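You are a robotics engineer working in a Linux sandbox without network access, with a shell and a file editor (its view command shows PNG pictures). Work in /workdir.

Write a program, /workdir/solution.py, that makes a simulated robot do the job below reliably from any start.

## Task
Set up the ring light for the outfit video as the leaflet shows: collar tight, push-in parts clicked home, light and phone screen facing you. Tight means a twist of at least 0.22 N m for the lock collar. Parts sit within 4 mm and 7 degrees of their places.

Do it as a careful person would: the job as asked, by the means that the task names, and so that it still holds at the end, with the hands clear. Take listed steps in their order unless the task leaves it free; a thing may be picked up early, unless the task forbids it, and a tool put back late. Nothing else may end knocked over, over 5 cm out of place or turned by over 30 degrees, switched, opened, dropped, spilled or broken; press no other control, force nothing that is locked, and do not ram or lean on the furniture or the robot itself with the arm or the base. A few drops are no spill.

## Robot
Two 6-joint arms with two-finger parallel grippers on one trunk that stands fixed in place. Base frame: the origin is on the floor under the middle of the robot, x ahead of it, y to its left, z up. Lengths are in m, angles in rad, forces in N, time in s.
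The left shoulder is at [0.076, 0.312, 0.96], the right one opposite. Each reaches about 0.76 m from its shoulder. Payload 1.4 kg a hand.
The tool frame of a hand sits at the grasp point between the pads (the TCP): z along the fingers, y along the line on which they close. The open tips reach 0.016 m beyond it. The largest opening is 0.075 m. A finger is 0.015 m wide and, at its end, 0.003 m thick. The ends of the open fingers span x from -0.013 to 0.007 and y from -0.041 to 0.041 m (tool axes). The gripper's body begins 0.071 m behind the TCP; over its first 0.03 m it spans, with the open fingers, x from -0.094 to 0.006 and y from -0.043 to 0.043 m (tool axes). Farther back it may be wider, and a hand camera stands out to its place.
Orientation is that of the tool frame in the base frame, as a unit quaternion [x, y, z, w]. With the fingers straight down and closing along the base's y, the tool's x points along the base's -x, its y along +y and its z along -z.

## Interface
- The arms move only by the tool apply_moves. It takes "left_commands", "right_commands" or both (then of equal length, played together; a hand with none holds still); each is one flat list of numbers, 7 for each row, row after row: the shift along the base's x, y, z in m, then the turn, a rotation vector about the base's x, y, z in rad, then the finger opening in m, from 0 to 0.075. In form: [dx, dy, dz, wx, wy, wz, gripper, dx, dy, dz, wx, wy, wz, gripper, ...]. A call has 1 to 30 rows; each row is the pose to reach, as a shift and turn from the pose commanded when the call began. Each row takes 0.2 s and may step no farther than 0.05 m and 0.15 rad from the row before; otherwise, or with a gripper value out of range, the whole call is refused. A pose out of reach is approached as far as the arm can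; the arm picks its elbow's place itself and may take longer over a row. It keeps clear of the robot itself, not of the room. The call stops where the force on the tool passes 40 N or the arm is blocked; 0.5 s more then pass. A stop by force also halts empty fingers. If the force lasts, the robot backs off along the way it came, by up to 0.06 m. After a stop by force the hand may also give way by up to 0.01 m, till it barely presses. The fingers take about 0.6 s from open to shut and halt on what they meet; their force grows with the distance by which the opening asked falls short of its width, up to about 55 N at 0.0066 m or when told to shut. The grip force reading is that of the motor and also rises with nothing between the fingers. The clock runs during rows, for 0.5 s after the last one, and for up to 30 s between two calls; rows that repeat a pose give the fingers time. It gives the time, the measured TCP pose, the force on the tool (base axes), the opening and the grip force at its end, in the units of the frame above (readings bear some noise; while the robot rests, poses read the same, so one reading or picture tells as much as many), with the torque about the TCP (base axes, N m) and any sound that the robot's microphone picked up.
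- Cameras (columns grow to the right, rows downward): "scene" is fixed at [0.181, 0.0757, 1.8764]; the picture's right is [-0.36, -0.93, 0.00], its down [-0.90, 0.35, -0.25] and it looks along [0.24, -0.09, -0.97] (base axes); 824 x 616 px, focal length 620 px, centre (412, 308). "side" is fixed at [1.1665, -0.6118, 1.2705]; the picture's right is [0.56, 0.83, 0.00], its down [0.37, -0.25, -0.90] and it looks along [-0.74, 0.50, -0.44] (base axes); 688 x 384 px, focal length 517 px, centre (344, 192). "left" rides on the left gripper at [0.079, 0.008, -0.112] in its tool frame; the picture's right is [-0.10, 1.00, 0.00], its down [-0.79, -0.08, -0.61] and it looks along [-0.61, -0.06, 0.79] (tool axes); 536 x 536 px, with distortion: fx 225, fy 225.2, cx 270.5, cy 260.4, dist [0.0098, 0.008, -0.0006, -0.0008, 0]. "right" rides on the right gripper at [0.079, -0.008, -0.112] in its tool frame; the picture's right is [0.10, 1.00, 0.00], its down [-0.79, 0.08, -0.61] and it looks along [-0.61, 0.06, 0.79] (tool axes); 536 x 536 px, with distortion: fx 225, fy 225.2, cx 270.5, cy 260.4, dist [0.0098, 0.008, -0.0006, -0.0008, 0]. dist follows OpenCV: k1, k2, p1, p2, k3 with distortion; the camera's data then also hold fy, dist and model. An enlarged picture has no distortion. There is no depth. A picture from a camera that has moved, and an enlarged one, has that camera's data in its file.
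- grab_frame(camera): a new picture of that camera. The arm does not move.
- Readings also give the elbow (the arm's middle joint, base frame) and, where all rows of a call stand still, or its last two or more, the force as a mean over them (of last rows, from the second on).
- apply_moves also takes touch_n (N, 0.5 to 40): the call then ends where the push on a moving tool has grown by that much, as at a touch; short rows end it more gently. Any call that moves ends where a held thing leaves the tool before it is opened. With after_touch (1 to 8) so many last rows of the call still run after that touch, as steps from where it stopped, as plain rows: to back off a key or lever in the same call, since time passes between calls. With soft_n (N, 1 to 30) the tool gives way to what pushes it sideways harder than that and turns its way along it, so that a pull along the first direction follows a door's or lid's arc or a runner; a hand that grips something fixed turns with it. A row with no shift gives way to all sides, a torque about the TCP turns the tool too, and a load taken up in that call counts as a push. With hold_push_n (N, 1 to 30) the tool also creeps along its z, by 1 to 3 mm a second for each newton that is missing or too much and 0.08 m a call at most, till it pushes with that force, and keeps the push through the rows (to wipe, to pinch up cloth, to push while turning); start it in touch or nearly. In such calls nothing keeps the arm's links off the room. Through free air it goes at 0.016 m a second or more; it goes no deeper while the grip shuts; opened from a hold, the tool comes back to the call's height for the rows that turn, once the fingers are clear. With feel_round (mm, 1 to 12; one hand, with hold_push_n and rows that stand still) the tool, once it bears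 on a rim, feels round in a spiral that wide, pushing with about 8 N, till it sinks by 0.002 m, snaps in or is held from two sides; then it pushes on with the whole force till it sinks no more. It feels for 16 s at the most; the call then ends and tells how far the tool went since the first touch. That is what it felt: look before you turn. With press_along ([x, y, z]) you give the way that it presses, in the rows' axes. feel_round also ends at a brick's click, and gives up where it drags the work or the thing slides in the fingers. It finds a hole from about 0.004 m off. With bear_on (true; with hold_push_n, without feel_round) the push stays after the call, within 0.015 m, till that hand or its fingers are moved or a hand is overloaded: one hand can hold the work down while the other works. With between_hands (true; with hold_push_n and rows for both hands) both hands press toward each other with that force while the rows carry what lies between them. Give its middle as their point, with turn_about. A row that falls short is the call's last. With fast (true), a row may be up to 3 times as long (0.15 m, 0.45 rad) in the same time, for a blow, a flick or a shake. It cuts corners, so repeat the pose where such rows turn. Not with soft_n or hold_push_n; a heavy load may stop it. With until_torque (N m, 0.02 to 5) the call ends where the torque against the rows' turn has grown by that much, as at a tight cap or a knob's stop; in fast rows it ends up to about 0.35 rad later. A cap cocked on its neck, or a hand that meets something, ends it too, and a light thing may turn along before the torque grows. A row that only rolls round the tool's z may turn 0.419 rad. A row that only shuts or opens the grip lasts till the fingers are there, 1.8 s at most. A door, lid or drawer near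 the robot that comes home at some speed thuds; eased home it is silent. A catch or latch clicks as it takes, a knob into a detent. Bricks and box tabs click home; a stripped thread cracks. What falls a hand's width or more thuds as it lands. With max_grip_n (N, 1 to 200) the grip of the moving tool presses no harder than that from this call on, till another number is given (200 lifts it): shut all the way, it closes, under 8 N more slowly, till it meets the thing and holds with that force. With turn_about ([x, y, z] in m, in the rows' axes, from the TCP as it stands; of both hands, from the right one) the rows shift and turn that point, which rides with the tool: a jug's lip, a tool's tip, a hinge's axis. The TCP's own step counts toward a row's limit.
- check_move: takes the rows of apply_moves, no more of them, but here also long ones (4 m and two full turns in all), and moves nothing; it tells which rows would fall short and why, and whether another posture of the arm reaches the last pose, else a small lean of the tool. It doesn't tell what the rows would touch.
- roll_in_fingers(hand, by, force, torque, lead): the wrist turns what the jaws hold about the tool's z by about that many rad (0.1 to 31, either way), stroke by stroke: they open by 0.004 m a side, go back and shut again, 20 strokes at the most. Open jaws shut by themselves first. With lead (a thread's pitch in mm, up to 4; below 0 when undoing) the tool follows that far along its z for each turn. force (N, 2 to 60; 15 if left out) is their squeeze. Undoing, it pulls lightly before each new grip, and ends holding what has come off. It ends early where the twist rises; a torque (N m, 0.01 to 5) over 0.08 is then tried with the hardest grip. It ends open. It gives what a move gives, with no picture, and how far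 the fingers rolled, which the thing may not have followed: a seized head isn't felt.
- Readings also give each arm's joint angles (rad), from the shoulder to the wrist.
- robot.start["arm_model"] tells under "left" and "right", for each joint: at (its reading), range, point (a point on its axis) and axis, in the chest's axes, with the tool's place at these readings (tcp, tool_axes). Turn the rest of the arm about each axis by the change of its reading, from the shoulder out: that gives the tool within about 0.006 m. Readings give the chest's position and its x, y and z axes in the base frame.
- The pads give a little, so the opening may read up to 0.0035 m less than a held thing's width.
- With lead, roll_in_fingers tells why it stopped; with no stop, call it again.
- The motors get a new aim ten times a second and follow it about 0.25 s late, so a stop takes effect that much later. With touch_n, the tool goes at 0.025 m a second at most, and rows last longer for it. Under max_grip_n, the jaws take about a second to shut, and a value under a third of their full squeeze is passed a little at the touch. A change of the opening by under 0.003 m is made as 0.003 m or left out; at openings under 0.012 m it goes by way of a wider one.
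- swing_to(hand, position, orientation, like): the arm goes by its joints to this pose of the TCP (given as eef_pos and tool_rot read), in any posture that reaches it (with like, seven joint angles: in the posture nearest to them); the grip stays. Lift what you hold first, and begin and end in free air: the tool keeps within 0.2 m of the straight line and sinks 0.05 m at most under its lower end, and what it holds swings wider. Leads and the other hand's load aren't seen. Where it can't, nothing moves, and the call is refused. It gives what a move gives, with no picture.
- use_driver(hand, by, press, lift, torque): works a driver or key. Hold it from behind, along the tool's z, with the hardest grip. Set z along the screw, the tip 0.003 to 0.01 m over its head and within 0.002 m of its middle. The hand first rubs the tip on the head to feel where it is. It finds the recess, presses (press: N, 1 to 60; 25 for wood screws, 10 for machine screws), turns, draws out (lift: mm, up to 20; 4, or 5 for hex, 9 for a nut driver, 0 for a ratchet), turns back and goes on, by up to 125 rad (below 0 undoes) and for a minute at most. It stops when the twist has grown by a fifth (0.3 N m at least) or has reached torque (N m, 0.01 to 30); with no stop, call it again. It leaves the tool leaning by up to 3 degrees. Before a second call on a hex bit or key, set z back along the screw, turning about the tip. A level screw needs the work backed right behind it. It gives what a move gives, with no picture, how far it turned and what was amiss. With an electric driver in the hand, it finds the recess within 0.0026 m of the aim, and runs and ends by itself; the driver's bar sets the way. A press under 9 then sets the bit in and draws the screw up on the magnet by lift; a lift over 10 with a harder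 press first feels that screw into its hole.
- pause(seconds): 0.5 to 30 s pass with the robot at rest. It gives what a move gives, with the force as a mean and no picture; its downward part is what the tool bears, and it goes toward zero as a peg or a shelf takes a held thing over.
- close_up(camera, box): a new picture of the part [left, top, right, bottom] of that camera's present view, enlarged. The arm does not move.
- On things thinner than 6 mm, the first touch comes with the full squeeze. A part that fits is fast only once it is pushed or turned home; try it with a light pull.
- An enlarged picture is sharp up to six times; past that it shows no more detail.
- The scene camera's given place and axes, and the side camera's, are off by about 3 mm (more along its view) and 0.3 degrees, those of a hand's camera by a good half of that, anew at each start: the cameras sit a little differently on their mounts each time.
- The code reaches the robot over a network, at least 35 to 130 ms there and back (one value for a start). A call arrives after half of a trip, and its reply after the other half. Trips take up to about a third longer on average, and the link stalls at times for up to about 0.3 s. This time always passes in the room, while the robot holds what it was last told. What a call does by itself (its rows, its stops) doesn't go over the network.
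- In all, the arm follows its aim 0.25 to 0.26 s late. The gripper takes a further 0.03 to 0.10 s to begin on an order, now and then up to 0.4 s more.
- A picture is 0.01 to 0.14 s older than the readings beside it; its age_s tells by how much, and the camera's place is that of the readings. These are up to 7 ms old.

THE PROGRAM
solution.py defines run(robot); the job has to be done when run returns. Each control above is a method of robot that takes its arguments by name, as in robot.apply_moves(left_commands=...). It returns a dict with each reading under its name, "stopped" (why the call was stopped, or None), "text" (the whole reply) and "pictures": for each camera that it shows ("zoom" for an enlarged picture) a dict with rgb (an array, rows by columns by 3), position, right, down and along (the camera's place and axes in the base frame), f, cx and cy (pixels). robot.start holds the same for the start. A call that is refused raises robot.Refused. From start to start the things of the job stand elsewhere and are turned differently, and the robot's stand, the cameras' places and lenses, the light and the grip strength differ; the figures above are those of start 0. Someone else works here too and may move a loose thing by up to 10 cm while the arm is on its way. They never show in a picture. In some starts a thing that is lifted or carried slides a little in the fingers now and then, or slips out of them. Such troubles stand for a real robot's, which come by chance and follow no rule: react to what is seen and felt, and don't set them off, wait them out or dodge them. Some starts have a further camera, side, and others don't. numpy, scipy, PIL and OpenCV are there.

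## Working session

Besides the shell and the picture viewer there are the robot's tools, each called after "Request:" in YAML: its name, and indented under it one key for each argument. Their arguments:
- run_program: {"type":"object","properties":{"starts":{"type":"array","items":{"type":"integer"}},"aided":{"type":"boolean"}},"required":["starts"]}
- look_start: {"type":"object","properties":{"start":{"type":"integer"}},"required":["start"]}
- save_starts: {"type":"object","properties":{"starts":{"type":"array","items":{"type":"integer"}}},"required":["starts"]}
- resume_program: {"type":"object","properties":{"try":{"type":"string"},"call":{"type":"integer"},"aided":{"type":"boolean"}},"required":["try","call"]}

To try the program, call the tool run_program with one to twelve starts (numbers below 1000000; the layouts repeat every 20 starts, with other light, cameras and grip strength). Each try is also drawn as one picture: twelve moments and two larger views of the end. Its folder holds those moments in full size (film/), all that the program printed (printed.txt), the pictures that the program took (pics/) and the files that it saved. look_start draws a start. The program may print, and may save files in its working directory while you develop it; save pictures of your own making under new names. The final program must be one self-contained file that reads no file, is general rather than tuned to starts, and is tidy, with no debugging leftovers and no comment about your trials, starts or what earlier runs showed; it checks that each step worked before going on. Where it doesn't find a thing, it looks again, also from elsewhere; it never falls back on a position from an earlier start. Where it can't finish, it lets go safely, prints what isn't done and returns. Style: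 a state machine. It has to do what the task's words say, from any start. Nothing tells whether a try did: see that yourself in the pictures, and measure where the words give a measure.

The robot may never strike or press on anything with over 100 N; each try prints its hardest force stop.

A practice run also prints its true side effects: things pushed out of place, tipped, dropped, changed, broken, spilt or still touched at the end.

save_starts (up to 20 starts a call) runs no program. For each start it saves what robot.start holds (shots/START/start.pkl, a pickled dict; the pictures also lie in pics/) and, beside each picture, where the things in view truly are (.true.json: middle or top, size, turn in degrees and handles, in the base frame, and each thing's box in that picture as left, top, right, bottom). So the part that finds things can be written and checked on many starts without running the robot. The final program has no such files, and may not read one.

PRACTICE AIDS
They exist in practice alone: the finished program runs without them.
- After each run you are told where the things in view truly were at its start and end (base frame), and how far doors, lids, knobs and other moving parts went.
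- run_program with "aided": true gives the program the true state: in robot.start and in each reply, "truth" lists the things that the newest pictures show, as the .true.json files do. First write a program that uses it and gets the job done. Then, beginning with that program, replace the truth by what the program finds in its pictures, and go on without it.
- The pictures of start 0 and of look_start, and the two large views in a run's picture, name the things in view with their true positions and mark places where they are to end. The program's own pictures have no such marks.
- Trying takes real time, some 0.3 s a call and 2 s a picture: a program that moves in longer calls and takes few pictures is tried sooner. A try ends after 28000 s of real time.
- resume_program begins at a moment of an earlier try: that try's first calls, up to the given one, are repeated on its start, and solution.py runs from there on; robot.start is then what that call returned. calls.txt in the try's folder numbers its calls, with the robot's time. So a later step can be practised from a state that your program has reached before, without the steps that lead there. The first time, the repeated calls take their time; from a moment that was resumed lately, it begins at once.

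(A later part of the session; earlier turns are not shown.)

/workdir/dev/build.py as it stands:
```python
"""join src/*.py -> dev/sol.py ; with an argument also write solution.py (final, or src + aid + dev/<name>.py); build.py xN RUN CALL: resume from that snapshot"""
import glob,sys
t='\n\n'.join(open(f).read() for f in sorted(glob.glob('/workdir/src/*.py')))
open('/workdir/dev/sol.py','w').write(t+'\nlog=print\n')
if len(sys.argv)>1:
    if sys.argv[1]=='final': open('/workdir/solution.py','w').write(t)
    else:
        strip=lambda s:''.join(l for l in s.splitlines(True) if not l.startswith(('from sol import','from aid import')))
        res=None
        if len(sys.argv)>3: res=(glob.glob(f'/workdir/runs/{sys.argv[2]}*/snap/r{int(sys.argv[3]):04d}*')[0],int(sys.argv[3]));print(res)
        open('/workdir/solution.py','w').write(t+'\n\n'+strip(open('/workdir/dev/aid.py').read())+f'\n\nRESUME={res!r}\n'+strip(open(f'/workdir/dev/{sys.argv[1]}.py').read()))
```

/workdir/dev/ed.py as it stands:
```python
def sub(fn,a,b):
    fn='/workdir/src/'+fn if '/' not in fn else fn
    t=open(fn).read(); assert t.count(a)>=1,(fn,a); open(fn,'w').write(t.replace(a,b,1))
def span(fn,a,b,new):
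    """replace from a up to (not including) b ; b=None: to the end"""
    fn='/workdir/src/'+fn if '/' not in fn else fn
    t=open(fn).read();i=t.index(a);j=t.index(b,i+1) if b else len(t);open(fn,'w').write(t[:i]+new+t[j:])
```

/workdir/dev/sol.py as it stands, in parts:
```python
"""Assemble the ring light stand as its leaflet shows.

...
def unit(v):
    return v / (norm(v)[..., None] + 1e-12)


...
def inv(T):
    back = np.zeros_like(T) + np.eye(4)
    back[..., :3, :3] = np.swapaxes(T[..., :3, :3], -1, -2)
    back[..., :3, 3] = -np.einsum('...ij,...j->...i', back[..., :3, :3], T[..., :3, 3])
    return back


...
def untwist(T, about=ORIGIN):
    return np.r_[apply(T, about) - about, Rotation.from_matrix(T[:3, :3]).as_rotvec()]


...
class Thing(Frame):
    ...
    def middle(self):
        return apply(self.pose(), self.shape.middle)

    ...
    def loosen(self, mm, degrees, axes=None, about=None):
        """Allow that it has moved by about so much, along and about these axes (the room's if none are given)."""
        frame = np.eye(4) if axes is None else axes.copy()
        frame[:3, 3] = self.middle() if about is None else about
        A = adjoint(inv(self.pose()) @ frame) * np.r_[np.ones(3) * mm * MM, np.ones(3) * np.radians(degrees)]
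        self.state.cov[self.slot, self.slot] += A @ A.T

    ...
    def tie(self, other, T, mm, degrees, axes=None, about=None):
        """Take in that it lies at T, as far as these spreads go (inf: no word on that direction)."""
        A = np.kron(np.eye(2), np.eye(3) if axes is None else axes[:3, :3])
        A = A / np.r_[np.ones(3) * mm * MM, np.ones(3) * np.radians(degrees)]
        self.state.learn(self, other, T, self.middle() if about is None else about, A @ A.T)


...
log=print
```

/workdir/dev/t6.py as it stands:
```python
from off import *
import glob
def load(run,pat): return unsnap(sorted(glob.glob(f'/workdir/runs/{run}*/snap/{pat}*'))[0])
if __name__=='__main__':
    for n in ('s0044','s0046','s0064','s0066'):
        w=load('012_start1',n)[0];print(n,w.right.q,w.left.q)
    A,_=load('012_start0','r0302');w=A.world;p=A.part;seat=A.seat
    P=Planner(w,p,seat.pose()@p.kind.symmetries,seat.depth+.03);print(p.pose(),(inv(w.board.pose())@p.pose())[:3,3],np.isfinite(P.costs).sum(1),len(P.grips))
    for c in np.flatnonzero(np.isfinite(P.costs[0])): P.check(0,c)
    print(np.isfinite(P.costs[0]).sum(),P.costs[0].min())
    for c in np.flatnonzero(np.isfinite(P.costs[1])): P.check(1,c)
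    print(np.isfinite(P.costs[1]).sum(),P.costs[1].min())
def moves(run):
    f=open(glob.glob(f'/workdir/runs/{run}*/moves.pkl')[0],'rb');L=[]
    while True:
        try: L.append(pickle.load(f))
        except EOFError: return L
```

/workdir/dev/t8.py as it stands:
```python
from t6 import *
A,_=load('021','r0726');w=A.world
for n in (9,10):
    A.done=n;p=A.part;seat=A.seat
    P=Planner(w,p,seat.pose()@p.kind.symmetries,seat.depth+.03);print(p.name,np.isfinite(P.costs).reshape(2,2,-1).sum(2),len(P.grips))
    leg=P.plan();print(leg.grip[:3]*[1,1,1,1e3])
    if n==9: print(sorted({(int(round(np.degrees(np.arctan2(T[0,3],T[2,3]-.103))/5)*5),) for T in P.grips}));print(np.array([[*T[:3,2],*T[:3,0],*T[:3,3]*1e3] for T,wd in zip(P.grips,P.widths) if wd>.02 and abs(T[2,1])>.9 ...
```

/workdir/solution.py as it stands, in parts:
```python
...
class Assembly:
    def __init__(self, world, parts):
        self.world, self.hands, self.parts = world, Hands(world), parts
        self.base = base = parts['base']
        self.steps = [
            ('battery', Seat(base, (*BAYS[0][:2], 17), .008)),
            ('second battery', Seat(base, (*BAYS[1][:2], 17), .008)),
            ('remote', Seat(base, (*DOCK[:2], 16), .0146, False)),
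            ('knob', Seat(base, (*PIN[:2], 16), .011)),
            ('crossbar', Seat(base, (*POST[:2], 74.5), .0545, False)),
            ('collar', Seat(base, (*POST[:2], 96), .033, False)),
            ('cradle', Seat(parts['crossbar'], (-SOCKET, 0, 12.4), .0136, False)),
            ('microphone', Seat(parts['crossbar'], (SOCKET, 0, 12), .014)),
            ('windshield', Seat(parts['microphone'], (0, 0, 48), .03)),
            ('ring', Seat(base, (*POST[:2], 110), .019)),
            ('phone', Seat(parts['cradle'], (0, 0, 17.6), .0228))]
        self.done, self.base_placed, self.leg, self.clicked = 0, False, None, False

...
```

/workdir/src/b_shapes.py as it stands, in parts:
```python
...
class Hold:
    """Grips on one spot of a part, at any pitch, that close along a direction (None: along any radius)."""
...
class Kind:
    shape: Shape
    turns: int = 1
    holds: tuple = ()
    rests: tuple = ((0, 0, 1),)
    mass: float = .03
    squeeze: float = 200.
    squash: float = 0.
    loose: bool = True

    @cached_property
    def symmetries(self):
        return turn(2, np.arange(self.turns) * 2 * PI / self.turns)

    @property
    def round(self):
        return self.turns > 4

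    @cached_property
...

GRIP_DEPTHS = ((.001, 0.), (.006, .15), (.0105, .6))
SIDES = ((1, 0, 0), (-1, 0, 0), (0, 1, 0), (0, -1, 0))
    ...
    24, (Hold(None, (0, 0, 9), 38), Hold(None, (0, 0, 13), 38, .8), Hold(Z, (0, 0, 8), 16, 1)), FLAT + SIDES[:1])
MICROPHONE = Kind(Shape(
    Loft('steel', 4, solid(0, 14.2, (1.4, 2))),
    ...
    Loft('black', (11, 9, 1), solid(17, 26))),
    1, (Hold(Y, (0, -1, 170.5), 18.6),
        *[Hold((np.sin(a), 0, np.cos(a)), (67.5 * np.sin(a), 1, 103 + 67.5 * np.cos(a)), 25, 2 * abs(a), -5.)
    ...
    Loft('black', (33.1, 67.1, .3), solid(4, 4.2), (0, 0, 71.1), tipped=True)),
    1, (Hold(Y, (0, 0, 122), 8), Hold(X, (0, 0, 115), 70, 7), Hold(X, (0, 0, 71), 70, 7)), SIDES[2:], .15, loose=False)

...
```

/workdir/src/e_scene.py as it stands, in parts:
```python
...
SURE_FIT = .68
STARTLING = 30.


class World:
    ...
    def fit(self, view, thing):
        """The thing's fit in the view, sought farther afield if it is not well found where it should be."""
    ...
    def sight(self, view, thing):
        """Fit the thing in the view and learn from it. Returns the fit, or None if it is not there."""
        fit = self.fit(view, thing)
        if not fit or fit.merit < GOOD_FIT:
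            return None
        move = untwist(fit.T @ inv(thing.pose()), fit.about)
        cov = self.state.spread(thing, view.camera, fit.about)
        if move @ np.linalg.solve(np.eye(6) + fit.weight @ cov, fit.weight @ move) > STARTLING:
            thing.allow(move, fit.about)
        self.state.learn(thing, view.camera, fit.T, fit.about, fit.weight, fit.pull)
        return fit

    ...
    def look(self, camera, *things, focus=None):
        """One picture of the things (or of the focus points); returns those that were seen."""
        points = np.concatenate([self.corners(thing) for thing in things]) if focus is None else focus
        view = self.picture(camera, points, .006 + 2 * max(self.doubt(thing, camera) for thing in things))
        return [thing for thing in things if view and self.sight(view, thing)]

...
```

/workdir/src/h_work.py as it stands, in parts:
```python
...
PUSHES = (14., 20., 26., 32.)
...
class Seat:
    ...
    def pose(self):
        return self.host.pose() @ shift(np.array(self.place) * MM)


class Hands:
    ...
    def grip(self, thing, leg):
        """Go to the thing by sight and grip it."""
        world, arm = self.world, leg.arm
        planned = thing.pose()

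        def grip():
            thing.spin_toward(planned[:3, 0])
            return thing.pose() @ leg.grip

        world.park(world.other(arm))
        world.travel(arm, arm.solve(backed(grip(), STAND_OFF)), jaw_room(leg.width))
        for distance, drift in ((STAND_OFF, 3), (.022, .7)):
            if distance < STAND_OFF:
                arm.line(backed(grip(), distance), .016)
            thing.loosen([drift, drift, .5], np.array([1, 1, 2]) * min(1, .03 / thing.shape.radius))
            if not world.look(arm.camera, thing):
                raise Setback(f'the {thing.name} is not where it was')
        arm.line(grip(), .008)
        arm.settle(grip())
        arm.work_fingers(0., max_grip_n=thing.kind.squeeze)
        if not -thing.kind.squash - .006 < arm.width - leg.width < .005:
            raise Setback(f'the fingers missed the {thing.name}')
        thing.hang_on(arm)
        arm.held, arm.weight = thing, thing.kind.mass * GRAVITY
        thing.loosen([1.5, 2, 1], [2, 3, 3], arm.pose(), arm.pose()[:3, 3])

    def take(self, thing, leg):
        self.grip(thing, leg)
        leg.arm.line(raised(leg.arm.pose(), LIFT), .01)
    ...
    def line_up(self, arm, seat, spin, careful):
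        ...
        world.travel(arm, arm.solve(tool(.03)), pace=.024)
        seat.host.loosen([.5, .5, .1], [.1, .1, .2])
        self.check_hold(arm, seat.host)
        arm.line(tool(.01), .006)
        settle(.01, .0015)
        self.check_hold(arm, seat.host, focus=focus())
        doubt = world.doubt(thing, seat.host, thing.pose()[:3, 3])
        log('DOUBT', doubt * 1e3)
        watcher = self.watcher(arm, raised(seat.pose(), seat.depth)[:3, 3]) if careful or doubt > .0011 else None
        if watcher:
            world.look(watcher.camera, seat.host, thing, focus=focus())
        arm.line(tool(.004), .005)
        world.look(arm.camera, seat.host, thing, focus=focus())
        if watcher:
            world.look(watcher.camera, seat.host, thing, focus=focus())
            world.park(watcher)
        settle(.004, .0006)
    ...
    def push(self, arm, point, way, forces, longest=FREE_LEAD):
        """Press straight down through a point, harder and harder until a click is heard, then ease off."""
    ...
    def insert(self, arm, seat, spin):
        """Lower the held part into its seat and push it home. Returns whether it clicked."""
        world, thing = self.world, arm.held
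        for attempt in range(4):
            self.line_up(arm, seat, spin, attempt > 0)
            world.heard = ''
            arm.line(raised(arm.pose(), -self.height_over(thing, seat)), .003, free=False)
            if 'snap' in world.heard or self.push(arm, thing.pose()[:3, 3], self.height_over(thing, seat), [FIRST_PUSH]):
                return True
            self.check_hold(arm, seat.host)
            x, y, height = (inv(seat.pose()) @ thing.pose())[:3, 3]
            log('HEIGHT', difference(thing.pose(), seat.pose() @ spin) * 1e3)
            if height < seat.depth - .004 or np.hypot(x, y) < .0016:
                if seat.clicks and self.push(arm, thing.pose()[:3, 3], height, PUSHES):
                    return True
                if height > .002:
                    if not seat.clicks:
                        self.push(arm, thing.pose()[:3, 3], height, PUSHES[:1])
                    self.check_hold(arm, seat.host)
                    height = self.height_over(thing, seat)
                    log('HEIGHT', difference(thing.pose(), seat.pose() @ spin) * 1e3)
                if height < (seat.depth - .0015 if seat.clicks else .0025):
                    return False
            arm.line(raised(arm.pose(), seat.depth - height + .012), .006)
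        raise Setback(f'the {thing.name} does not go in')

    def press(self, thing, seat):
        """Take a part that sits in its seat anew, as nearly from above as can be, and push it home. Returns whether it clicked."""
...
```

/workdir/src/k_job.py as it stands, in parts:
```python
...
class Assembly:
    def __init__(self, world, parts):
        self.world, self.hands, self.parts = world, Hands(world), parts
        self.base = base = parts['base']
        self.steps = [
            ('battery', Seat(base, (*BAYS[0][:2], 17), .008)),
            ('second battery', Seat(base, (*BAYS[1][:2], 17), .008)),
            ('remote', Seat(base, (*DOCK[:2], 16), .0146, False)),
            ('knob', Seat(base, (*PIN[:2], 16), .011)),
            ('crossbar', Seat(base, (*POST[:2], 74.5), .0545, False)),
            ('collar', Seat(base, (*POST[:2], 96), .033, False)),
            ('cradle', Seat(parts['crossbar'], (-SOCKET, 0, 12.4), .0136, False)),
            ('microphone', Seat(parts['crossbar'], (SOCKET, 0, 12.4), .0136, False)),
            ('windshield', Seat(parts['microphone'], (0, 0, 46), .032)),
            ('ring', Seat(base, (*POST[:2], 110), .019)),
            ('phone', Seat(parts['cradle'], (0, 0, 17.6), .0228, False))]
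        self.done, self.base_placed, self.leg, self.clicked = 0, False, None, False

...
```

```bash
cd /workdir/dev; export OMP_NUM_THREADS=1; python - <<'E'
import json
for o in json.load(open('/workdir/shots/0/pics/000_scene.true.json'))['things']:
    if o['name'] in('ring light','phone'): print(o)
from ed import *
span('b_shapes.py',"    1, (Hold(Y, (0, -1, 170.5), 18.6),","PHONE = Kind(","""    1, (Hold(Y, (0, -1, 170.5), 18.6), *[band_hold(*np.radians(angles)) for angles in itertools.product(
        (0, -25, 25, -55, 55, -90, 90), (0, 30, 42, 54))]), SIDES[2:], .1, loose=False)
""")
sub('b_shapes.py',"GRIP_DEPTHS = ",'''def band_hold(bearing, slant):
    """A grip on the ring's band, so far round from its top, that is slanted from its rims toward its faces."""
    outward = np.array([np.sin(bearing), 0, np.cos(bearing)])
    closing = outward * np.cos(slant) + [0, np.sin(slant), 0]
    return Hold(tuple(closing), 68 * outward + [0, -1, 103], 25 * np.cos(slant) + 18 * np.sin(slant), 1 + 2 * abs(bearing), -4.)


GRIP_DEPTHS = ''')
E
cat ed.py; tail -22 ../src/b_shapes.py | head -12; python build.py; time python t8.py | head -12
```

```text
{'name': 'phone', 'centre': [0.485, 0.345, 0.8], 'size': [0.07, 0.008, 0.142], 'yaw': -90.0, 'tilt': 0, 'foot_top_z': [0.729, 0.871], 'box': [168, 341, 232, 371]}
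{'name': 'ring light', 'centre': [0.605, 0.3, 0.82], 'size': [0.16, 0.023, 0.183], 'yaw': -90.0, 'tilt': 0, 'foot_top_z': [0.729, 0.912], 'box': [152, 255, 248, 306]}
def sub(fn,a,b):
    fn='/workdir/src/'+fn if '/' not in fn else fn
    t=open(fn).read(); assert t.count(a)>=1,(fn,a); open(fn,'w').write(t.replace(a,b,1))
def span(fn,a,b,new):
    """replace from a up to (not including) b ; b=None: to the end"""
    fn='/workdir/src/'+fn if '/' not in fn else fn
    t=open(fn).read();i=t.index(a);j=t.index(b,i+1) if b else len(t);open(fn,'w').write(t[:i]+new+t[j:])
    Loft('white', (13.84, 1.67, 1), solid(40.4, 78), (0, 7.47, 0))),
    1, (Hold(Y, (0, 0, 30), 17.4), Hold(X, (0, 7.47, 58), 27.7, 1)), SIDES[2:], loose=False)
RING = Kind(Shape(
    Loft('black', 80, [(-8.15, 25), (-8.15, 0), (5.23, 0), (5.23, 25), (-8.15, 25)], (0, 0, 103), tipped=True),
    Loft('white', 80, [(5.23, 25), (5.23, 0), (10.44, 2), (10.44, 23), (5.23, 25)], (0, 0, 103), tipped=True),
    Loft('black', (9, 9, 3), tube(0, 17, 3.7)),
    Loft('black', (11, 9, 1), solid(17, 26))),
    1, (Hold(Y, (0, -1, 170.5), 18.6), *[band_hold(*np.radians(angles)) for angles in itertools.product(
        (0, -25, 25, -55, 55, -90, 90), (0, 30, 42, 54))]), SIDES[2:], .1, loose=False)
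PHONE = Kind(Shape(
    Loft('pink', (35, 4, 2.5), solid(0, 142, (1.5, 2), (1.5, 3))),
    Loft('black', (33.1, 67.1, .3), solid(4, 4.2), (0, 0, 71.1), tipped=True)),
ring [[595  16]
 [215 484]] 1539
PLAN ring left legs 1 price 2.9 w 0.030622971551394308 tilt 54 -> 55 cpu0.0
[[ -0.87   0.     0.5   -3.96]
 [  0.37   0.67   0.64  -0.16]
 [ -0.33   0.74  -0.58 170.24]]
[(-100,), (-95,), (-90,), (-85,), (-80,), (-65,), (-60,), (-55,), (-50,), (-45,), (-35,), (-30,), (-25,), (-20,), (-15,), (-10,), (-5,), (0,), (5,), (10,), (15,), (20,), (25,), (30,), (35,), (45,), (50,), (55,), (60,), (65,), (80,), (85,), (90,), (95,), (100,)]
[[  0.34   0.94  -0.    -0.94   0.34  -0.    -7.35  -9.5  171.  ]
 [  0.17   0.98  -0.    -0.98   0.17  -0.    -5.76 -10.65 171.  ]
 [ -0.34   0.94   0.     0.94   0.34   0.     7.35  -9.5  171.  ]
 [ -0.17   0.98   0.     0.98   0.17   0.     5.76 -10.65 171.  ]]
phone [[103   0]
real	0m2.907s
user	0m2.450s
sys	0m0.453s
```

```bash
cd /workdir/dev; export OMP_NUM_THREADS=1; cat stop.txt; python build.py x4 021 726; cat l.sh m.py
```

```text
11
('/workdir/runs/021_start0/snap/r0726_fetch.pkl', 726)
#!/bin/bash
# l.sh RUN [from [to]] : log lines ; without from: only the headlines
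f=$(ls -d /workdir/runs/$1* | head -1)/log.txt
if [ -z "$2" ]; then grep -v -E '^#[0-9]+   (move|left|right|scene) ' $f | cut -c1-170; grep BAD $f | cut -c1-120; else awk -v a=$2 -v b=${3:-99999} '{n=substr($1,2)+0; if(n>=a&&n<=b)print}' $f | sed -E 's/ +/ /g' | cut -c1-175; fi
"""m.py RUN n1 n2_name ... : montage of fit overlays"""
import sys,glob,cv2,numpy as np
from mont import montage
run=glob.glob(f'/workdir/runs/{sys.argv[1]}*')[0];F=[]
for a in sys.argv[2:]:
    n,_,name=a.partition('_');F+=sorted(glob.glob(f'{run}/fit/{int(n):04d}_*{name}*'))
cols=2 if len(F)<=4 else 3 if len(F)<=9 else 4
montage([cv2.imread(f)[:,:,::-1] for f in F],'/workdir/v/a.jpg',cols,536 if cols<4 else 400)
```

Request:
resume_program:
  try: "021_start0"
  call: 726
  aided: true

```text
start 0: the program ran to its end; ended at 1306 s after 141 calls; force stops 0; side effects: rl phone is still touched; picture: runs/022_start0/film.png
truly, at the start (base frame, m): light stand base middle [0.545, 0.0, 0.793], turned -90.0 degrees; shutter remote middle [0.517, -0.205, 0.755], turned 151.0 degrees; crossbar middle [0.411, 0.218, 0.749], turned -97.0 degrees; phone middle [0.485, 0.345, 0.8], turned -90.0 degrees; battery pack middle [0.351, -0.205, 0.742], turned -176.0 degrees; battery pack middle [0.424, -0.313, 0.742], turned 6.0 degrees; dimmer knob middle [0.473, -0.453, 0.729], turned 111.0 degrees; lock collar middle [0.576, -0.414, 0.737], turned 168.0 degrees; ring light middle [0.605, 0.3, 0.82], turned -90.0 degrees; phone cradle middle [0.486, 0.215, 0.768], turned -90.0 degrees; microphone middle [0.654, -0.147, 0.74], turned -107.0 degrees; microphone windshield middle [0.587, -0.35, 0.747], turned -20.0 degrees; floral shorts middle [0.459, 0.569, 0.754], its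 own corners (two of the hem, then the upper outer ends) [[0.449, 0.523, 0.721], [0.578, 0.532, 0.721], [0.578, 0.636, 0.725], [0.429, 0.662, 0.722]], the middle of its top edge [0.535, 0.589, 0.721], 18% lying open
truly, at the end (base frame, m): light stand base middle [0.421, -0.135, 0.793], turned -89.0 degrees; shutter remote middle [0.386, -0.233, 0.771], turned -90.0 degrees; crossbar middle [0.465, -0.135, 0.817], turned -89.0 degrees; phone middle [0.479, -0.011, 0.935], turned -98.0 degrees; battery pack middle [0.384, -0.043, 0.759], turned -90.0 degrees; battery pack middle [0.385, -0.111, 0.759], turned 91.0 degrees; dimmer knob middle [0.385, -0.177, 0.755], turned 138.0 degrees; lock collar middle [0.466, -0.135, 0.824], turned -142.0 degrees; ring light middle [0.466, -0.135, 0.932], turned -90.0 degrees; phone cradle middle [0.464, 0.0, 0.855], turned -88.0 degrees; microphone middle [0.467, -0.27, 0.855], turned 114.0 degrees; microphone windshield middle [0.465, -0.27, 0.884], turned 159.0 degrees; beige felt board middle [0.499, -0.007, 0.731], turned -90.0 degrees; leaflet middle [0.805, 0.034, 0.853], turned -85.0 degrees
SETBACK the phone does not go in
```

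```bash
cd /workdir/dev; ./l.sh 022 | cut -c1-200
```

```text
#726 STATE fetch 9 t 1072.0
#726 PLAN ring left legs 1 price 2.9 w 0.030622971551394308 tilt 54 -> 55 cpu0.0
#732   settle [-0.14  0.76 -0.45 -2.08 -1.25 -0.48] [0 0 0 0 1 1] [ 0.    0.   -0.    0.   -3.93 -3.24]
#735 STATE insert 9 t 1091.7
#738   settle [  1.29  -2.44   1.87 -10.44  -5.39   0.07] [0 0 0 1 0 0] [ 0.    0.    0.   -8.92  0.    0.  ]
#739   settle [-0.16 -0.37  3.43 -4.69 -1.34  0.26] [0 1 0 0 0 0] [ 0.   -5.79  0.    0.    0.    0.  ]
#740   settle [-0.57  0.31  0.63  0.25  2.11  0.37] [0 0 0 0 0 0] [0. 0. 0. 0. 0. 0.]
#741 DOUBT 1.9295494189092386
#747   settle [-0.13  1.47 -6.41 22.78  1.88 -6.03] [0 1 0 0 0 1] [ 0.   12.08  0.    0.    0.    5.01]
#748   settle [-0.27  0.91 -2.34 14.48 -1.31 -4.47] [0 1 0 0 0 1] [0.   5.5  0.   0.   0.   2.69]
#749   settle [ 0.39 -0.14  4.26  4.85 -7.94 -4.54] [0 1 0 0 0 1] [ 0.   -6.33  0.    0.    0.    2.76]
#754 HEIGHT [ 1.66 -1.42  1.39 -6.1  -1.17  2.37]
#758 STATE inspect 9 t 1131.7
#759 SEATED ring False [  1.34  46.24 111.96] tilt [0.   0.02 1.  ]
#759 PLAN ring right legs 1 price 4.8 w 0.029256937206060884 tilt 19 -> 19 cpu0.0
#766   settle [-0.59  1.09  0.29  0.82 -0.68  1.29] [0 0 0 0 1 0] [ 0.    0.    0.    0.   -5.89  0.  ]
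#769 SAYS ['heard: snap']
#772 PRESSED True
#772 STATE fetch 10 t 1158.3
#772 PLAN phone left legs 1 price 2.7 w 0.008 tilt 30 -> 31 cpu0.0
#779   settle [ 0.29  0.21 -2.13  5.15  1.95  3.41] [1 0 0 1 1 1] [ -4.03   0.     0.    -4.51 -13.98  -8.42]
#780   settle [-1.19  1.22  0.03 -9.25  2.03  2.3 ] [1 0 0 1 0 1] [ 3.89 -0.    0.    4.7   0.    2.94]
#781   settle [-0.7   0.57  0.39 -8.47  1.86  3.43] [0 0 0 0 0 1] [0.   0.   0.   0.   0.   2.99]
#784 STATE insert 10 t 1178.8
#787   settle [ 2.31 -0.37 -2.39 -0.84 -6.38 -0.31] [0 1 0 1 1 0] [ 0.    5.26  0.   -8.71 -2.51  0.  ]
#788   settle [-0.13  0.3   1.32  1.69 -0.26  0.43] [0 0 0 0 0 0] [0. 0. 0. 0. 0. 0.]
#789 DOUBT 3.8693334467947493
#795   settle [  0.27  -0.26  -0.17 -47.64  -4.35  -9.49] [1 1 0 0 1 1] [19.69  9.36 -0.    0.   39.19 29.01]
#796   settle [ -0.35   1.35  -1.46 -24.21  -8.41  -1.12] [0 1 0 0 1 1] [ 0.    3.76 -0.   -0.   -3.14  2.42]
#797   settle [ -0.01   1.11   0.97 -26.31 -11.06   2.36] [0 0 0 0 1 0] [ 0.    0.    0.    0.   -2.96  0.  ]
#802 HEIGHT [ -2.95  -7.2    2.93 -18.34  17.02  -1.49]
#803 SAYS ['heard: snap']
#805 HEIGHT [ -3.28 -15.7    4.2  -87.1   12.7   -3.13]
#809   settle [ 0.61 -0.69 -2.63  3.3  -3.96 -1.16] [0 1 0 1 0 1] [ 0.    5.82  0.   -4.23  0.    2.93]
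#810   settle [ 0.76 -0.91  1.64 -2.08 -4.71  3.38] [0 0 1 0 0 1] [ 0.    0.   -4.6   0.    0.   -3.08]
#811 DOUBT 1.7538615242494375
#817   settle [  2.33   2.06   1.66   6.72 -10.32   5.55] [0 1 0 0 1 1] [  0.    -6.97  -0.     0.   -10.95  -5.24]
#818   settle [ 1.28 -1.03 -3.05 -1.82 -2.98  3.4 ] [0 1 0 1 0 1] [ 0.    6.77 -0.   -6.53  0.   -2.2 ]
#819   settle [ 0.83 -0.95  3.35 -3.68 -6.85  1.42] [0 1 0 0 0 1] [ 0.   -8.64  0.    0.    0.   -3.12]
#824 HEIGHT [ -2.84  -1.17  22.43 -17.92 -25.17  -7.22]
#828   settle [ 18.44 -14.25   0.21 -45.26 -54.99  -9.19] [0 1 0 1 1 1] [  0.    10.02   0.   -70.91  15.86   8.38]
#829   settle [ 1.6  -2.12 -3.06 -8.15 -4.84 -1.06] [0 1 0 1 1 0] [ 0.    8.06  0.   -9.83  4.38  0.  ]
#830   settle [ 1.31 -0.78 -0.34 -5.99 -9.17 -0.14] [0 0 0 1 0 0] [ 0.    0.    0.   -4.81  0.    0.  ]
#832 DOUBT 1.7677324904988068
#838   settle [  1.88  -2.7    6.86 -46.3   45.31   8.18] [1 0 0 1 1 1] [31.02 -0.    0.   -5.57 65.33 -5.6 ]
#839   settle [ 2.28 -0.07  1.22  9.58 16.13 -7.15] [0 0 0 1 1 1] [ 0.   -0.   -0.   -6.03 -3.41 -2.78]
#840   settle [  1.68  -0.29   0.94   8.72  16.66 -10.3 ] [0 0 0 1 0 1] [ 0.   -0.    0.   -4.68  0.    3.11]
#845 HEIGHT [   0.6   -20.59   21.57 -167.77  -31.91    8.14]
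#849   settle [-47.75  24.65  -8.21  69.94 136.99   1.95] [0 0 1 1 1 0] [  0.     0.   -31.92 187.46  -3.13   0.  ]
#850   settle [-31.95  16.25  11.83  37.31  71.05   0.75] [0 1 0 1 0 0] [  0.   -39.07   0.   119.59   0.     0.  ]
#851   settle [ -7.37   3.4  -10.73  21.53  45.25   0.1 ] [0 0 1 0 0 1] [ 0.   -0.   34.97  0.    0.   -5.13]
#853 DOUBT 3.6190624264593043
#859   settle [-14.95 -22.61   1.51 -59.06  66.02 -59.57] [0 1 0 1 1 1] [  0.    16.59  -0.     5.5  100.35  32.99]
#860   settle [ 21.48   4.55   2.79  21.08 -24.44  17.42] [0 1 1 0 1 1] [  0.    23.32 -67.6   -0.   -51.01 -25.62]
#861   settle [ 21.96   3.2    4.53   2.04 -46.66   4.96] [1 1 1 0 1 1] [ 13.92  25.69 -67.18   0.   -19.87  10.11]
#866 HEIGHT [-19.23  -9.86  27.19 -93.21  15.48 -35.87]
#867 SETBACK the phone does not go in
#813   right phone BAD q0.28 s9 n598 moved [-3.6  8.3 -7.3] 2.9deg err [ -1.8 -10.1   0.9] cpu0.2
#816   right phone BAD q0.29 s7 n559 moved [-0.5  8.4 -3.5] 3.2deg err [ -2.  -10.7   1.6] cpu0.2
#836   left cradle BAD moved [0. 0. 0.] 0.0deg err [-1.7  0.6  2.5] cpu0.0
#866   left cradle BAD q0.07 s0 n83 moved [-1.  -0.2 -0.5] 0.2deg err [ 31.5 -13.9  -4. ] cpu0.1
```

```bash
cd /workdir/dev; ./l.sh 022 726 806 | grep -v settle; python m.py 022 735 741_ring 743 746_ring 759_ring 789 791 794_phone 802_phone
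```

```text
#726 STATE fetch 9 t 1072.0
#726 PLAN ring left legs 1 price 2.9 w 0.030622971551394308 tilt 54 -> 55 cpu0.0
#727 move right 13 travel park at [ 235. -468. 1124.] short [ 0.5 0.5 -5.3] 1.4deg F [ 2. -0. 1.] w0.7
#728 move left 27 travel grip at [571. 332. 930.] short [-1.2 0.5 -0.5] 0.4deg F [-2. 0. 3.] w48.8
#729 left ring ok q0.68 s3 n496 moved [-3.5 -6.8 0.9] 0.9deg err [1.7 3.9 0.8] cpu0.3
#730 move left 5 line grip at [586. 312. 908.] short [ 3.4 -2.5 4.2] 0.6deg F [-3. -1. 1.] w48.8
#731 left ring ok q0.67 s0 n490 moved [ 0.4 -1. 0.6] 0.3deg err [1.8 3.4 0.9] cpu0.3
#732 move left 5 line grip at [603. 298. 900.] short [-0.1 1.1 -0.4] 0.2deg F [-3. 0. -0.] w48.8
#734 move left 6 line take at [604. 297. 929.] short [ 0. -0.5 6.2] 0.7deg F [ 1. -1. -4.] w33.0
#735 left ring ok q0.62 s0 n457 moved [ 0.7 -0.6 0.8] 0.2deg err [2.8 2.3 1.4] cpu0.4
#735 STATE insert 9 t 1091.7
#736 move left 24 travel line_up at [ 472. -142. 1060.] short [-1.7 -0.6 -1.9] 1.3deg F [ 1. -1. -1.] w32.7
#737 left base ok q0.70 s1 n207 moved [ 0.1 -0.4 1.2] 0.4deg err [1.2 1.3 0.6] cpu0.1
#737 left ring ok q0.62 s0 n457 moved [-0.2 0.2 0.7] 0.1deg err [ 0.9 0.9 -1.5] cpu0.4
#738 move left 6 line line_up at [ 470. -143. 1036.] short [ 0.8 -0.3 1.5] 0.6deg F [ 2. -3. -1.] w32.7
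#741 left base ok q0.72 s0 n173 moved [0.6 0.3 0.8] 0.2deg err [1.2 1.4 0.6] cpu0.1
#741 left ring ok q0.62 s0 n457 moved [-0. 0.1 0.2] 0.1deg err [ 1. 1.3 -1. ] cpu0.4
#741 DOUBT 1.9295494189092386
#742 move right 25 travel watcher at [ 429. -280. 972.] short [-1. 0.6 4.6] 1.5deg F [ 0. -1. 1.] w0.7
#743 right base ok q0.44 s0 n87 moved [ 0.3 -0.8 -0.7] 0.1deg err [1.3 1.3 0.5] cpu0.1
#743 right ring ok q0.66 s2 n327 moved [-0.7 -0.8 0.4] 1.5deg err [1.2 0.8 0.8] cpu0.2
#744 move left 4 line line_up at [ 469. -144. 1038.] short [ 0.9 -1.2 -5.5] 0.9deg F [-0. 0. -2.] w32.7
#745 left base ok q0.71 s1 n171 moved [-0.7 -0.2 -0.1] 0.1deg err [1.1 1.2 0.6] cpu0.1
#745 left ring ok q0.61 s0 n458 moved [ 0. 0. -0.] 0.1deg err [ 0.9 1.3 -2. ] cpu0.3
#746 right base ok q0.43 s0 n89 moved [ 0. 0. -0.] 0.0deg err [1.1 1.2 0.5] cpu0.1
#746 right ring ok q0.65 s5 n322 moved [ 0.7 -0.2 2.1] 0.6deg err [ 1.4 1.5 -0.6] cpu0.1
#747 move right 25 travel park at [ 236. -465. 1122.] short [-1. -2.9 -3.1] 0.6deg F [-0. 0. -2.] w0.7
#751 move left 10 line insert at [ 472. -146. 1012.] short [-0.3 1.5 -3.2] 0.5deg F [ 3. -4. -0.] w32.7
#752 move left 4 push insert at [ 470. -147. 1008.] short [1.9 1.2 1. ] 0.5deg F [ 2. -4. 8.] w32.7 push [-0. -0. -7.]
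#753 move left 3 push insert at [ 471. -146. 1011.] short [-1. -1.2 -2.4] 0.3deg F [-1. 1. -1.] w32.7 push [-0. -0. -1.]
#754 left base ok q0.72 s0 n161 moved [0.1 1. 0.2] 0.1deg err [1.1 1.1 0.5] cpu0.1
#754 left ring ok q0.62 s0 n457 moved [ 0. -0.1 -0.3] 0.2deg err [ 1.7 0.7 -1. ] cpu0.3
#754 HEIGHT [ 1.66 -1.42 1.39 -6.1 -1.17 2.37]
#755 move left 4 push insert at [ 469. -146. 1005.] short [3.2 1.5 4.2] 0.9deg F [ 2. -2. 10.] w32.7 push [ -0. -0. -11.]
#756 move left 3 push insert at [ 470. -145. 1011.] short [-0.3 -0.9 -3.4] 0.4deg F [ 1. 0. -1.] w32.7 push [-0. -0. -1.]
#758 move left 8 line let_go at [ 439. -122. 1051.] short [-3.1 4.4 -7.3] 1.6deg F [ 2. -3. 1.] w50.8
#758 STATE inspect 9 t 1131.7
#759 left base ok q0.72 s0 n181 moved [-1.1 -0. 0.1] 0.1deg err [1.1 1.1 0.5] cpu0.1
#759 left ring ok q0.72 s1 n500 moved [ 0.2 0.3 -0.7] 0.7deg err [ 1.7 1.3 -0.5] cpu0.1
#759 SEATED ring False [ 1.34 46.24 111.96] tilt [0. 0.02 1. ]
#759 PLAN ring right legs 1 price 4.8 w 0.029256937206060884 tilt 19 -> 19 cpu0.0
#760 move left 27 travel park at [ 235. 459. 1114.] short [ 2. -3.9 -3.1] 0.4deg F [2. 1. 3.] w50.8
#762 move right 30 travel grip at [ 458. -107. 1030.] short [1.6 1.6 3.5] 0.7deg F [-7. -3. -3.] w47.2
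#763 right ring ok q0.75 s2 n296 moved [ 0.6 0. -3.1] 0.3deg err [ 2.4 1.4 -1.5] cpu0.1
#764 move right 4 line grip at [ 470. -100. 1004.] short [-1.2 0.5 -2.2] 0.5deg F [ 1. -0. 2.] w47.2
#765 right ring ok q0.59 s2 n406 moved [ 0.7 0. -0.1] 0.9deg err [ 2.7 1.4 -1.6] cpu0.4
#766 move right 5 line grip at [475. -96. 982.] short [ 0.3 -0.4 0. ] 0.1deg F [ 0. -0. 1.] w47.2
#768 move right 4 push press at [474. -95. 978.] short [ 0.8 -0.5 0.9] 0.3deg F [2. 1. 9.] w31.4 push [-0. -0. -7.]
#769 SAYS ['heard: snap']
#769 move right 4 push press at [473. -94. 976.] short [ 2. -1.5 4. ] 0.8deg F [-2. -2. 14.] w31.4 push [ -0. -0. -14.]
#770 move right 3 push press at [474. -96. 979.] short [-0.5 2.2 0.1] 0.3deg F [-0. 1. -2.] w31.4 push [-0. -0. -1.]
#772 move right 8 line let_go at [ 458. -106. 1027.] short [0.2 1.2 2.3] 0.2deg F [-2. -2. -4.] w49.2
#772 PRESSED True
#772 STATE fetch 10 t 1158.3
#772 PLAN phone left legs 1 price 2.7 w 0.008 tilt 30 -> 31 cpu0.0
#774 move right 30 travel park at [ 236. -466. 1126.] short [-1.1 -1.8 -6.9] 1.0deg F [ 2. -1. 2.] w49.2
#775 move left 18 travel grip at [487. 373. 892.] short [-2.5 1.6 5.8] 0.8deg F [-6. -4. -0.] w25.7
#776 left phone ok q0.60 s5 n500 moved [-4.1 -1.8 9.1] 0.8deg err [-0.5 5.7 3. ] cpu0.3
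#777 move left 4 line grip at [477. 355. 875.] short [ 3.6 0.3 -0.9] 1.0deg F [3. 2. 0.] w25.7
#778 left phone ok q0.60 s3 n543 moved [ 0.3 -0.3 4.5] 0.1deg err [-0.7 5.8 4.4] cpu0.2
#779 move left 5 line grip at [480. 344. 859.] short [ 0.4 0.2 -1.5] 0.3deg F [ 3. 1. -1.] w25.7
#783 move left 6 line take at [482. 343. 891.] short [-1.8 0.3 0.3] 0.2deg F [ 2. 0. -4.] w7.9
#784 left phone ok q0.62 s1 n401 moved [-0.4 0.3 3.9] 0.3deg err [-1.9 6.5 8.9] cpu0.3
#784 STATE insert 10 t 1178.8
#785 move left 24 travel line_up at [ 478. -13. 1008.] short [ 0.1 -0.4 -2.1] 0.1deg F [-3. 1. -3.] w7.9
#786 left cradle ok q0.80 s0 n46 moved [0.2 0.3 0.1] 0.9deg err [ 0.6 0.7 -2.3] cpu0.0
#786 left phone ok q0.61 s0 n398 moved [0.1 0.5 0.6] 0.4deg err [ 0.5 4.9 10. ] cpu0.2
#787 move left 6 line line_up at [477. -14. 986.] short [ 2.1 -0.3 -3.2] 0.3deg F [ 5. -0. 1.] w7.9
#789 left cradle ok q0.78 s1 n29 moved [ 0.6 -1. 0.8] 0.5deg err [ 0.7 1.5 -4.4] cpu0.0
#789 left phone ok q0.61 s0 n397 moved [-0. 0.3 0.5] 0.2deg err [-0.4 4.5 9.2] cpu0.2
#789 DOUBT 3.8693334467947493
#790 move right 17 travel watcher at [352. -76. 936.] short [-0.1 0.6 3.1] 1.2deg F [ 2. -1. 2.] w49.2
#791 right cradle ok q0.63 s4 n366 moved [ 0.4 -1.1 2.8] 2.0deg err [ 0.4 2.1 -3.8] cpu0.2
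#791 right phone ok q0.74 s6 n481 moved [ -1.7 -3.5 -11.8] 2.4deg err [-1.9 0.8 -2.9] cpu0.2
#792 move left 7 line line_up at [478. -16. 989.] short [ 1.3 0.1 -0.2] 0.6deg F [-1. 1. -3.] w7.9
#793 left cradle ok q0.77 s1 n65 moved [-0.8 1.2 -0.7] 0.2deg err [ 0.3 0.2 -2.8] cpu0.1
#793 left phone ok q0.52 s2 n446 moved [ 1.1 -2.5 3.7] 1.9deg err [-0.8 -2.3 2.1] cpu0.2
#794 right cradle ok q0.65 s1 n385 moved [-1.5 1.5 -0.6] 3.2deg err [-1.2 1.6 -3.4] cpu0.2
#794 right phone ok q0.73 s3 n507 moved [-1. 3.6 -4.7] 1.9deg err [-1.8 1.3 -2.6] cpu0.2
#795 move right 17 travel park at [ 232. -466. 1119.] short [ 2.8 -1. 0.3] 0.7deg F [ 0. 2. -4.] w49.2
#799 move left 11 line insert at [480. -15. 966.] short [ 0.6 -0.3 -3.1] 0.3deg F [ 5. -3. 1.] w7.9
#800 move left 4 push insert at [479. -13. 962.] short [ 0.5 -1.4 1.7] 0.5deg F [ 0. -1. 3.] w7.9 push [-0. -0. -7.]
#801 move left 3 push insert at [480. -14. 967.] short [ 0.2 0.5 -3.4] 0.5deg F [ 5. -2. -1.] w7.9 push [-0. -0. -1.]
#802 left cradle ok q0.76 s2 n61 moved [ 2.4 -0.4 1.5] 1.0deg err [-2.1 1.5 -3.4] cpu0.0
#802 left phone ok q0.49 s5 n403 moved [ 0.2 -5.1 2.7] 3.7deg err [-3.5 -2. -2.9] cpu0.2
#802 HEIGHT [ -2.95 -7.2 2.93 -18.34 17.02 -1.49]
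#803 SAYS ['heard: snap']
#803 move left 4 push insert at [476. -12. 957.] short [ 2.1 -2.2 5.8] 1.0deg F [ 1. -1. 12.] w7.9 push [ -0. -0. -14.]
#804 move left 3 push insert at [476. -14. 964.] short [ 1.5 -0.2 -2.4] 0.6deg F [-4. 1. -3.] w7.9 push [-0. -0. -1.]
#805 left cradle ok q0.77 s1 n54 moved [-0.9 0. -0.2] 0.5deg err [-0.3 1.6 -1.1] cpu0.1
#805 left phone ok q0.52 s2 n395 moved [ 0. -4.6 2.3] 4.2deg err [-3.4 -5.6 -0.9] cpu0.2
#805 HEIGHT [ -3.28 -15.7 4.2 -87.1 12.7 -3.13]
#806 move left 8 line insert at [477. -15. 995.] short [-0.1 1.5 1.4] 0.3deg F [-5. 2. -4.] w7.9
```

View /workdir/v/a.jpg

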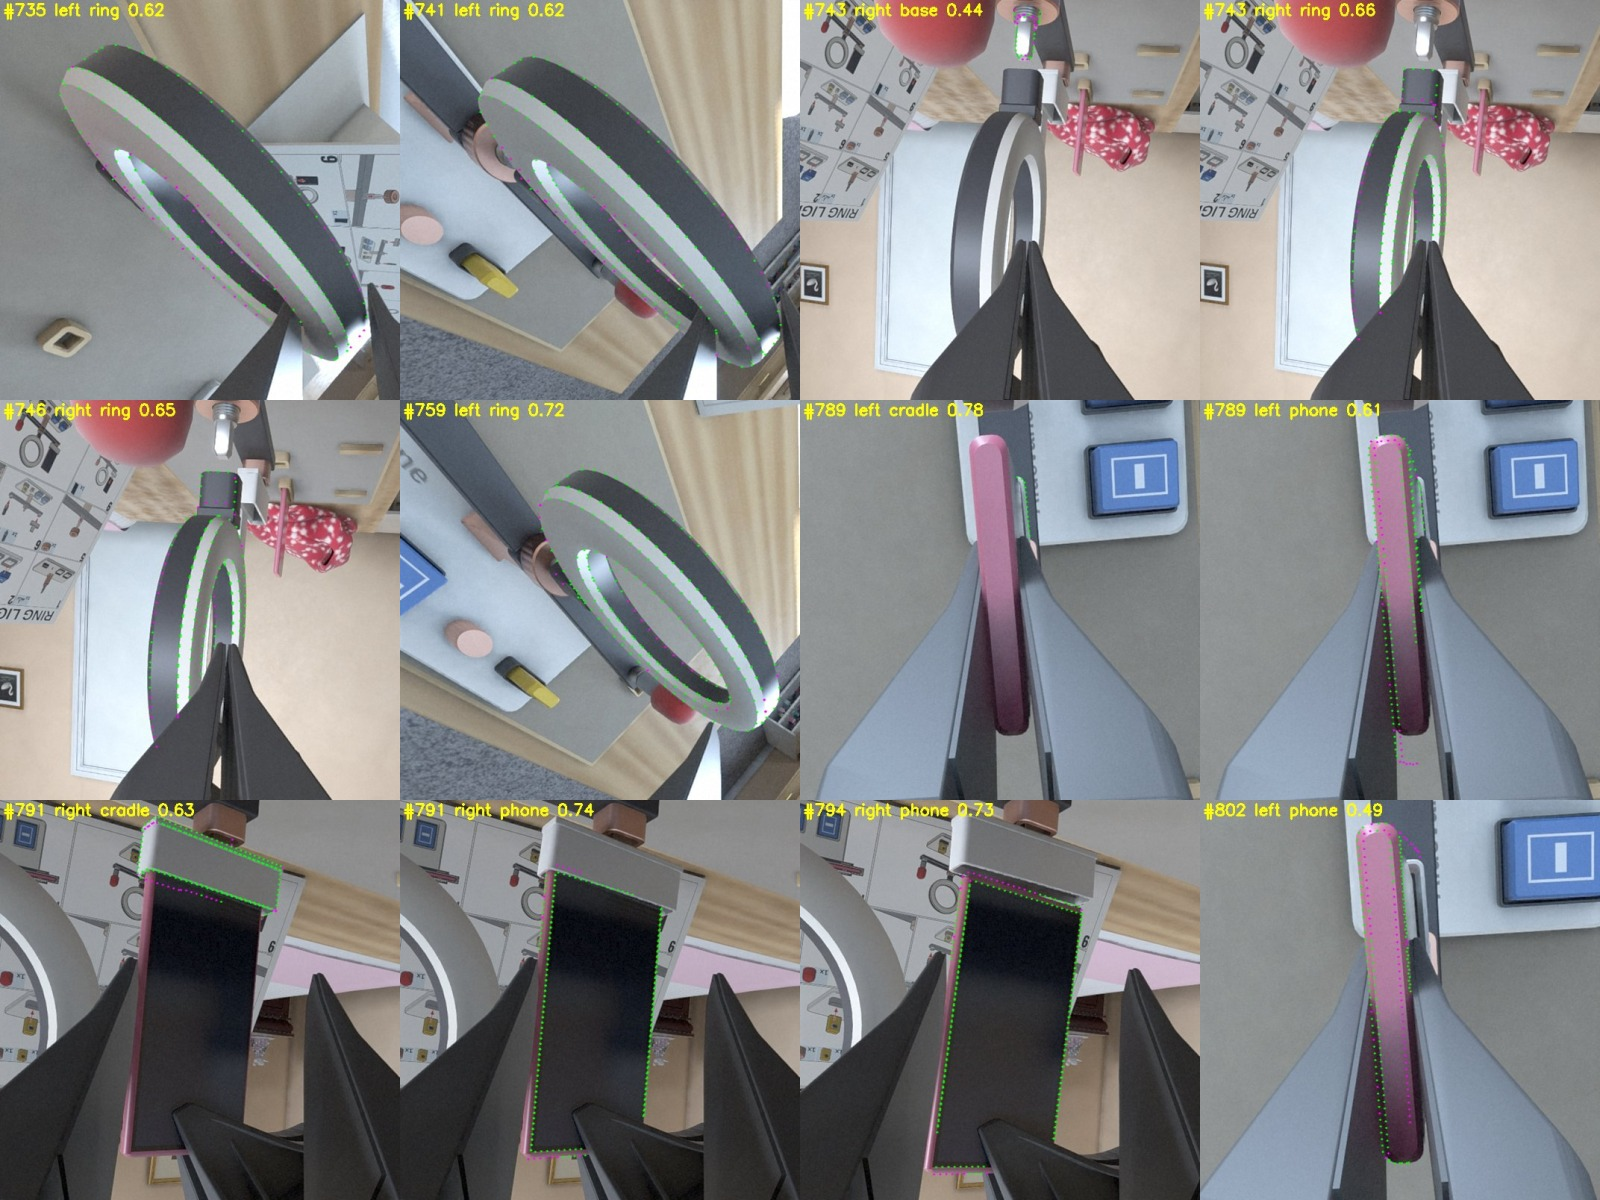

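```bash
cd /workdir/dev; python m.py 022 776 778 784 805_phone; ls ../runs/022_start0/pics | head -5;  ls ../runs/022_start0/pics | wc -l
```

```text
796_zoom.json
796_zoom.png
798_zoom.json
798_zoom.png
803_zoom.json
80
```

View /workdir/v/a.jpg

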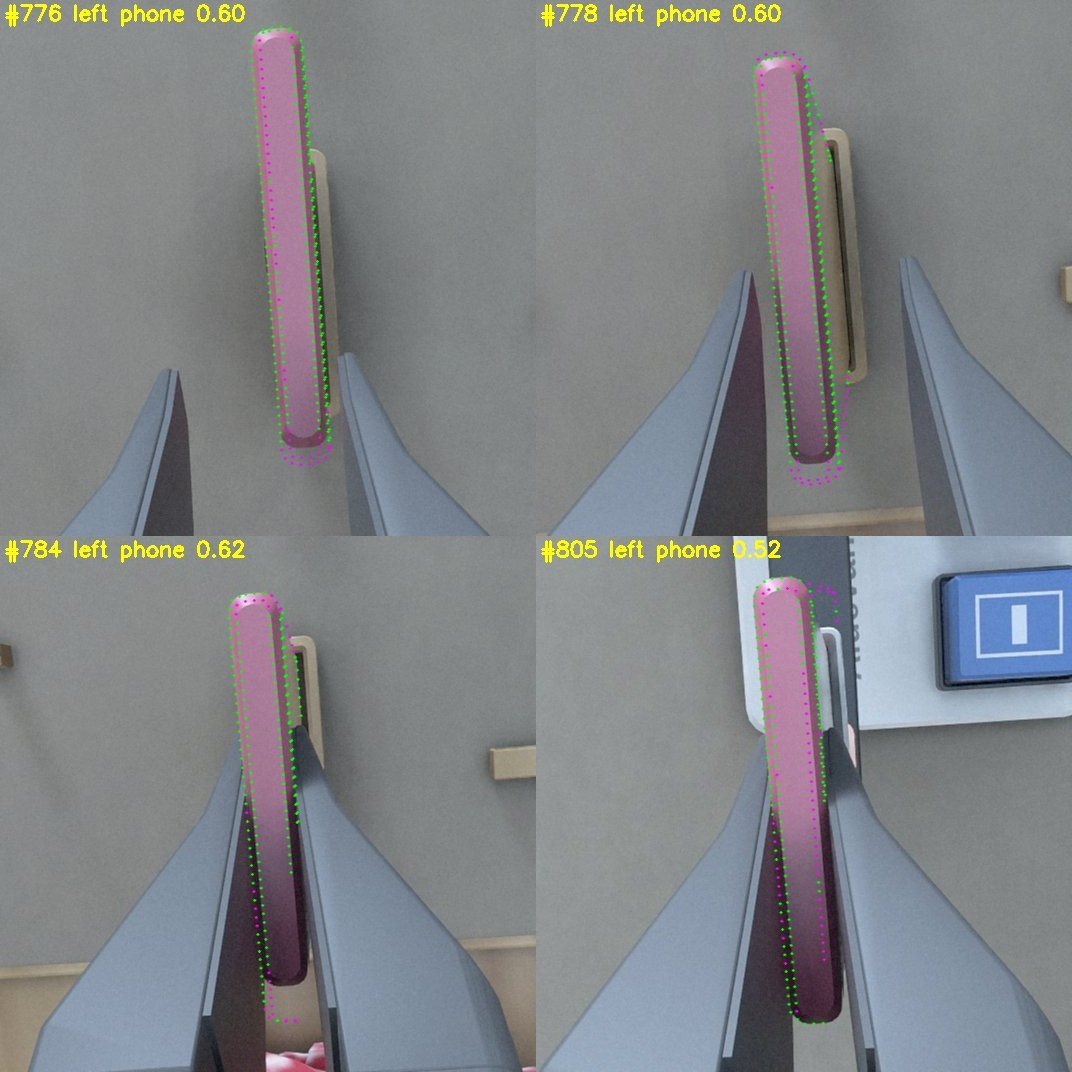

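```bash
cd /workdir/dev; export OMP_NUM_THREADS=1
python - <<'E'
from ed import *
sub('k_job.py',"(0, 0, 17.6), .0228, False)","(0, 0, 17.6), .0228)")
sub('b_shapes.py',"    loose: bool = True\n","    loose: bool = True\n    thin: bool = False\n")
sub('b_shapes.py',"SIDES[2:], .15, loose=False)","SIDES[2:], .15, loose=False,\n    thin=True)")
sub('e_scene.py',"""        move = untwist(fit.T @ inv(thing.pose()), fit.about)
""","""        if thing.kind.thin and abs(unit(view.T[:3, 3] - thing.middle()) @ thing.pose()[:3, 1]) < EDGE_ON:
            fit.weight, fit.pull = .01 * fit.weight, .01 * fit.pull
        move = untwist(fit.T @ inv(thing.pose()), fit.about)
""")
sub('e_scene.py',"STARTLING = 30.\n","STARTLING = 30.\nEDGE_ON = .2\n")
sub('h_work.py',"""        thing.loosen([1.5, 2, 1], [2, 3, 3], arm.pose(), arm.pose()[:3, 3])
""","""        thing.loosen([1.5, 2, 1], [2, 3, 3], arm.pose(), arm.pose()[:3, 3])
        if thing.kind.thin and leg.width < .01:
            thing.tie(arm, arm.pose() @ inv(leg.grip), [np.inf, .5, np.inf], [.4, np.inf, .4], arm.pose(), arm.pose()[:3, 3])
""")
sub('h_work.py',"if careful or doubt > .0011 else None","if careful or thing.kind.thin or doubt > .0011 else None")
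sub('h_work.py',"""                    if not seat.clicks:
                        self.push(arm, thing.pose()[:3, 3], height, PUSHES[:1])
""","""                    if not seat.clicks and self.push(arm, thing.pose()[:3, 3], height, PUSHES[:1]):
                        return True
""")
E
cat > over.py <<'E'
for k in (2,6,7):
    n,seat=A.steps[k];p=A.parts[n]
    try:
        c,leg=A.hands.press(p,seat);w.look(leg.arm.camera,seat.host,p);log('TEST',n,c,(inv(seat.host.pose())@p.pose())[:3,3]*1e3)
    except Setback as e: log('TEST',n,e)
E
python build.py x4 022 772
```

```text
('/workdir/runs/022_start0/snap/r0772_fetch.pkl', 772)
```

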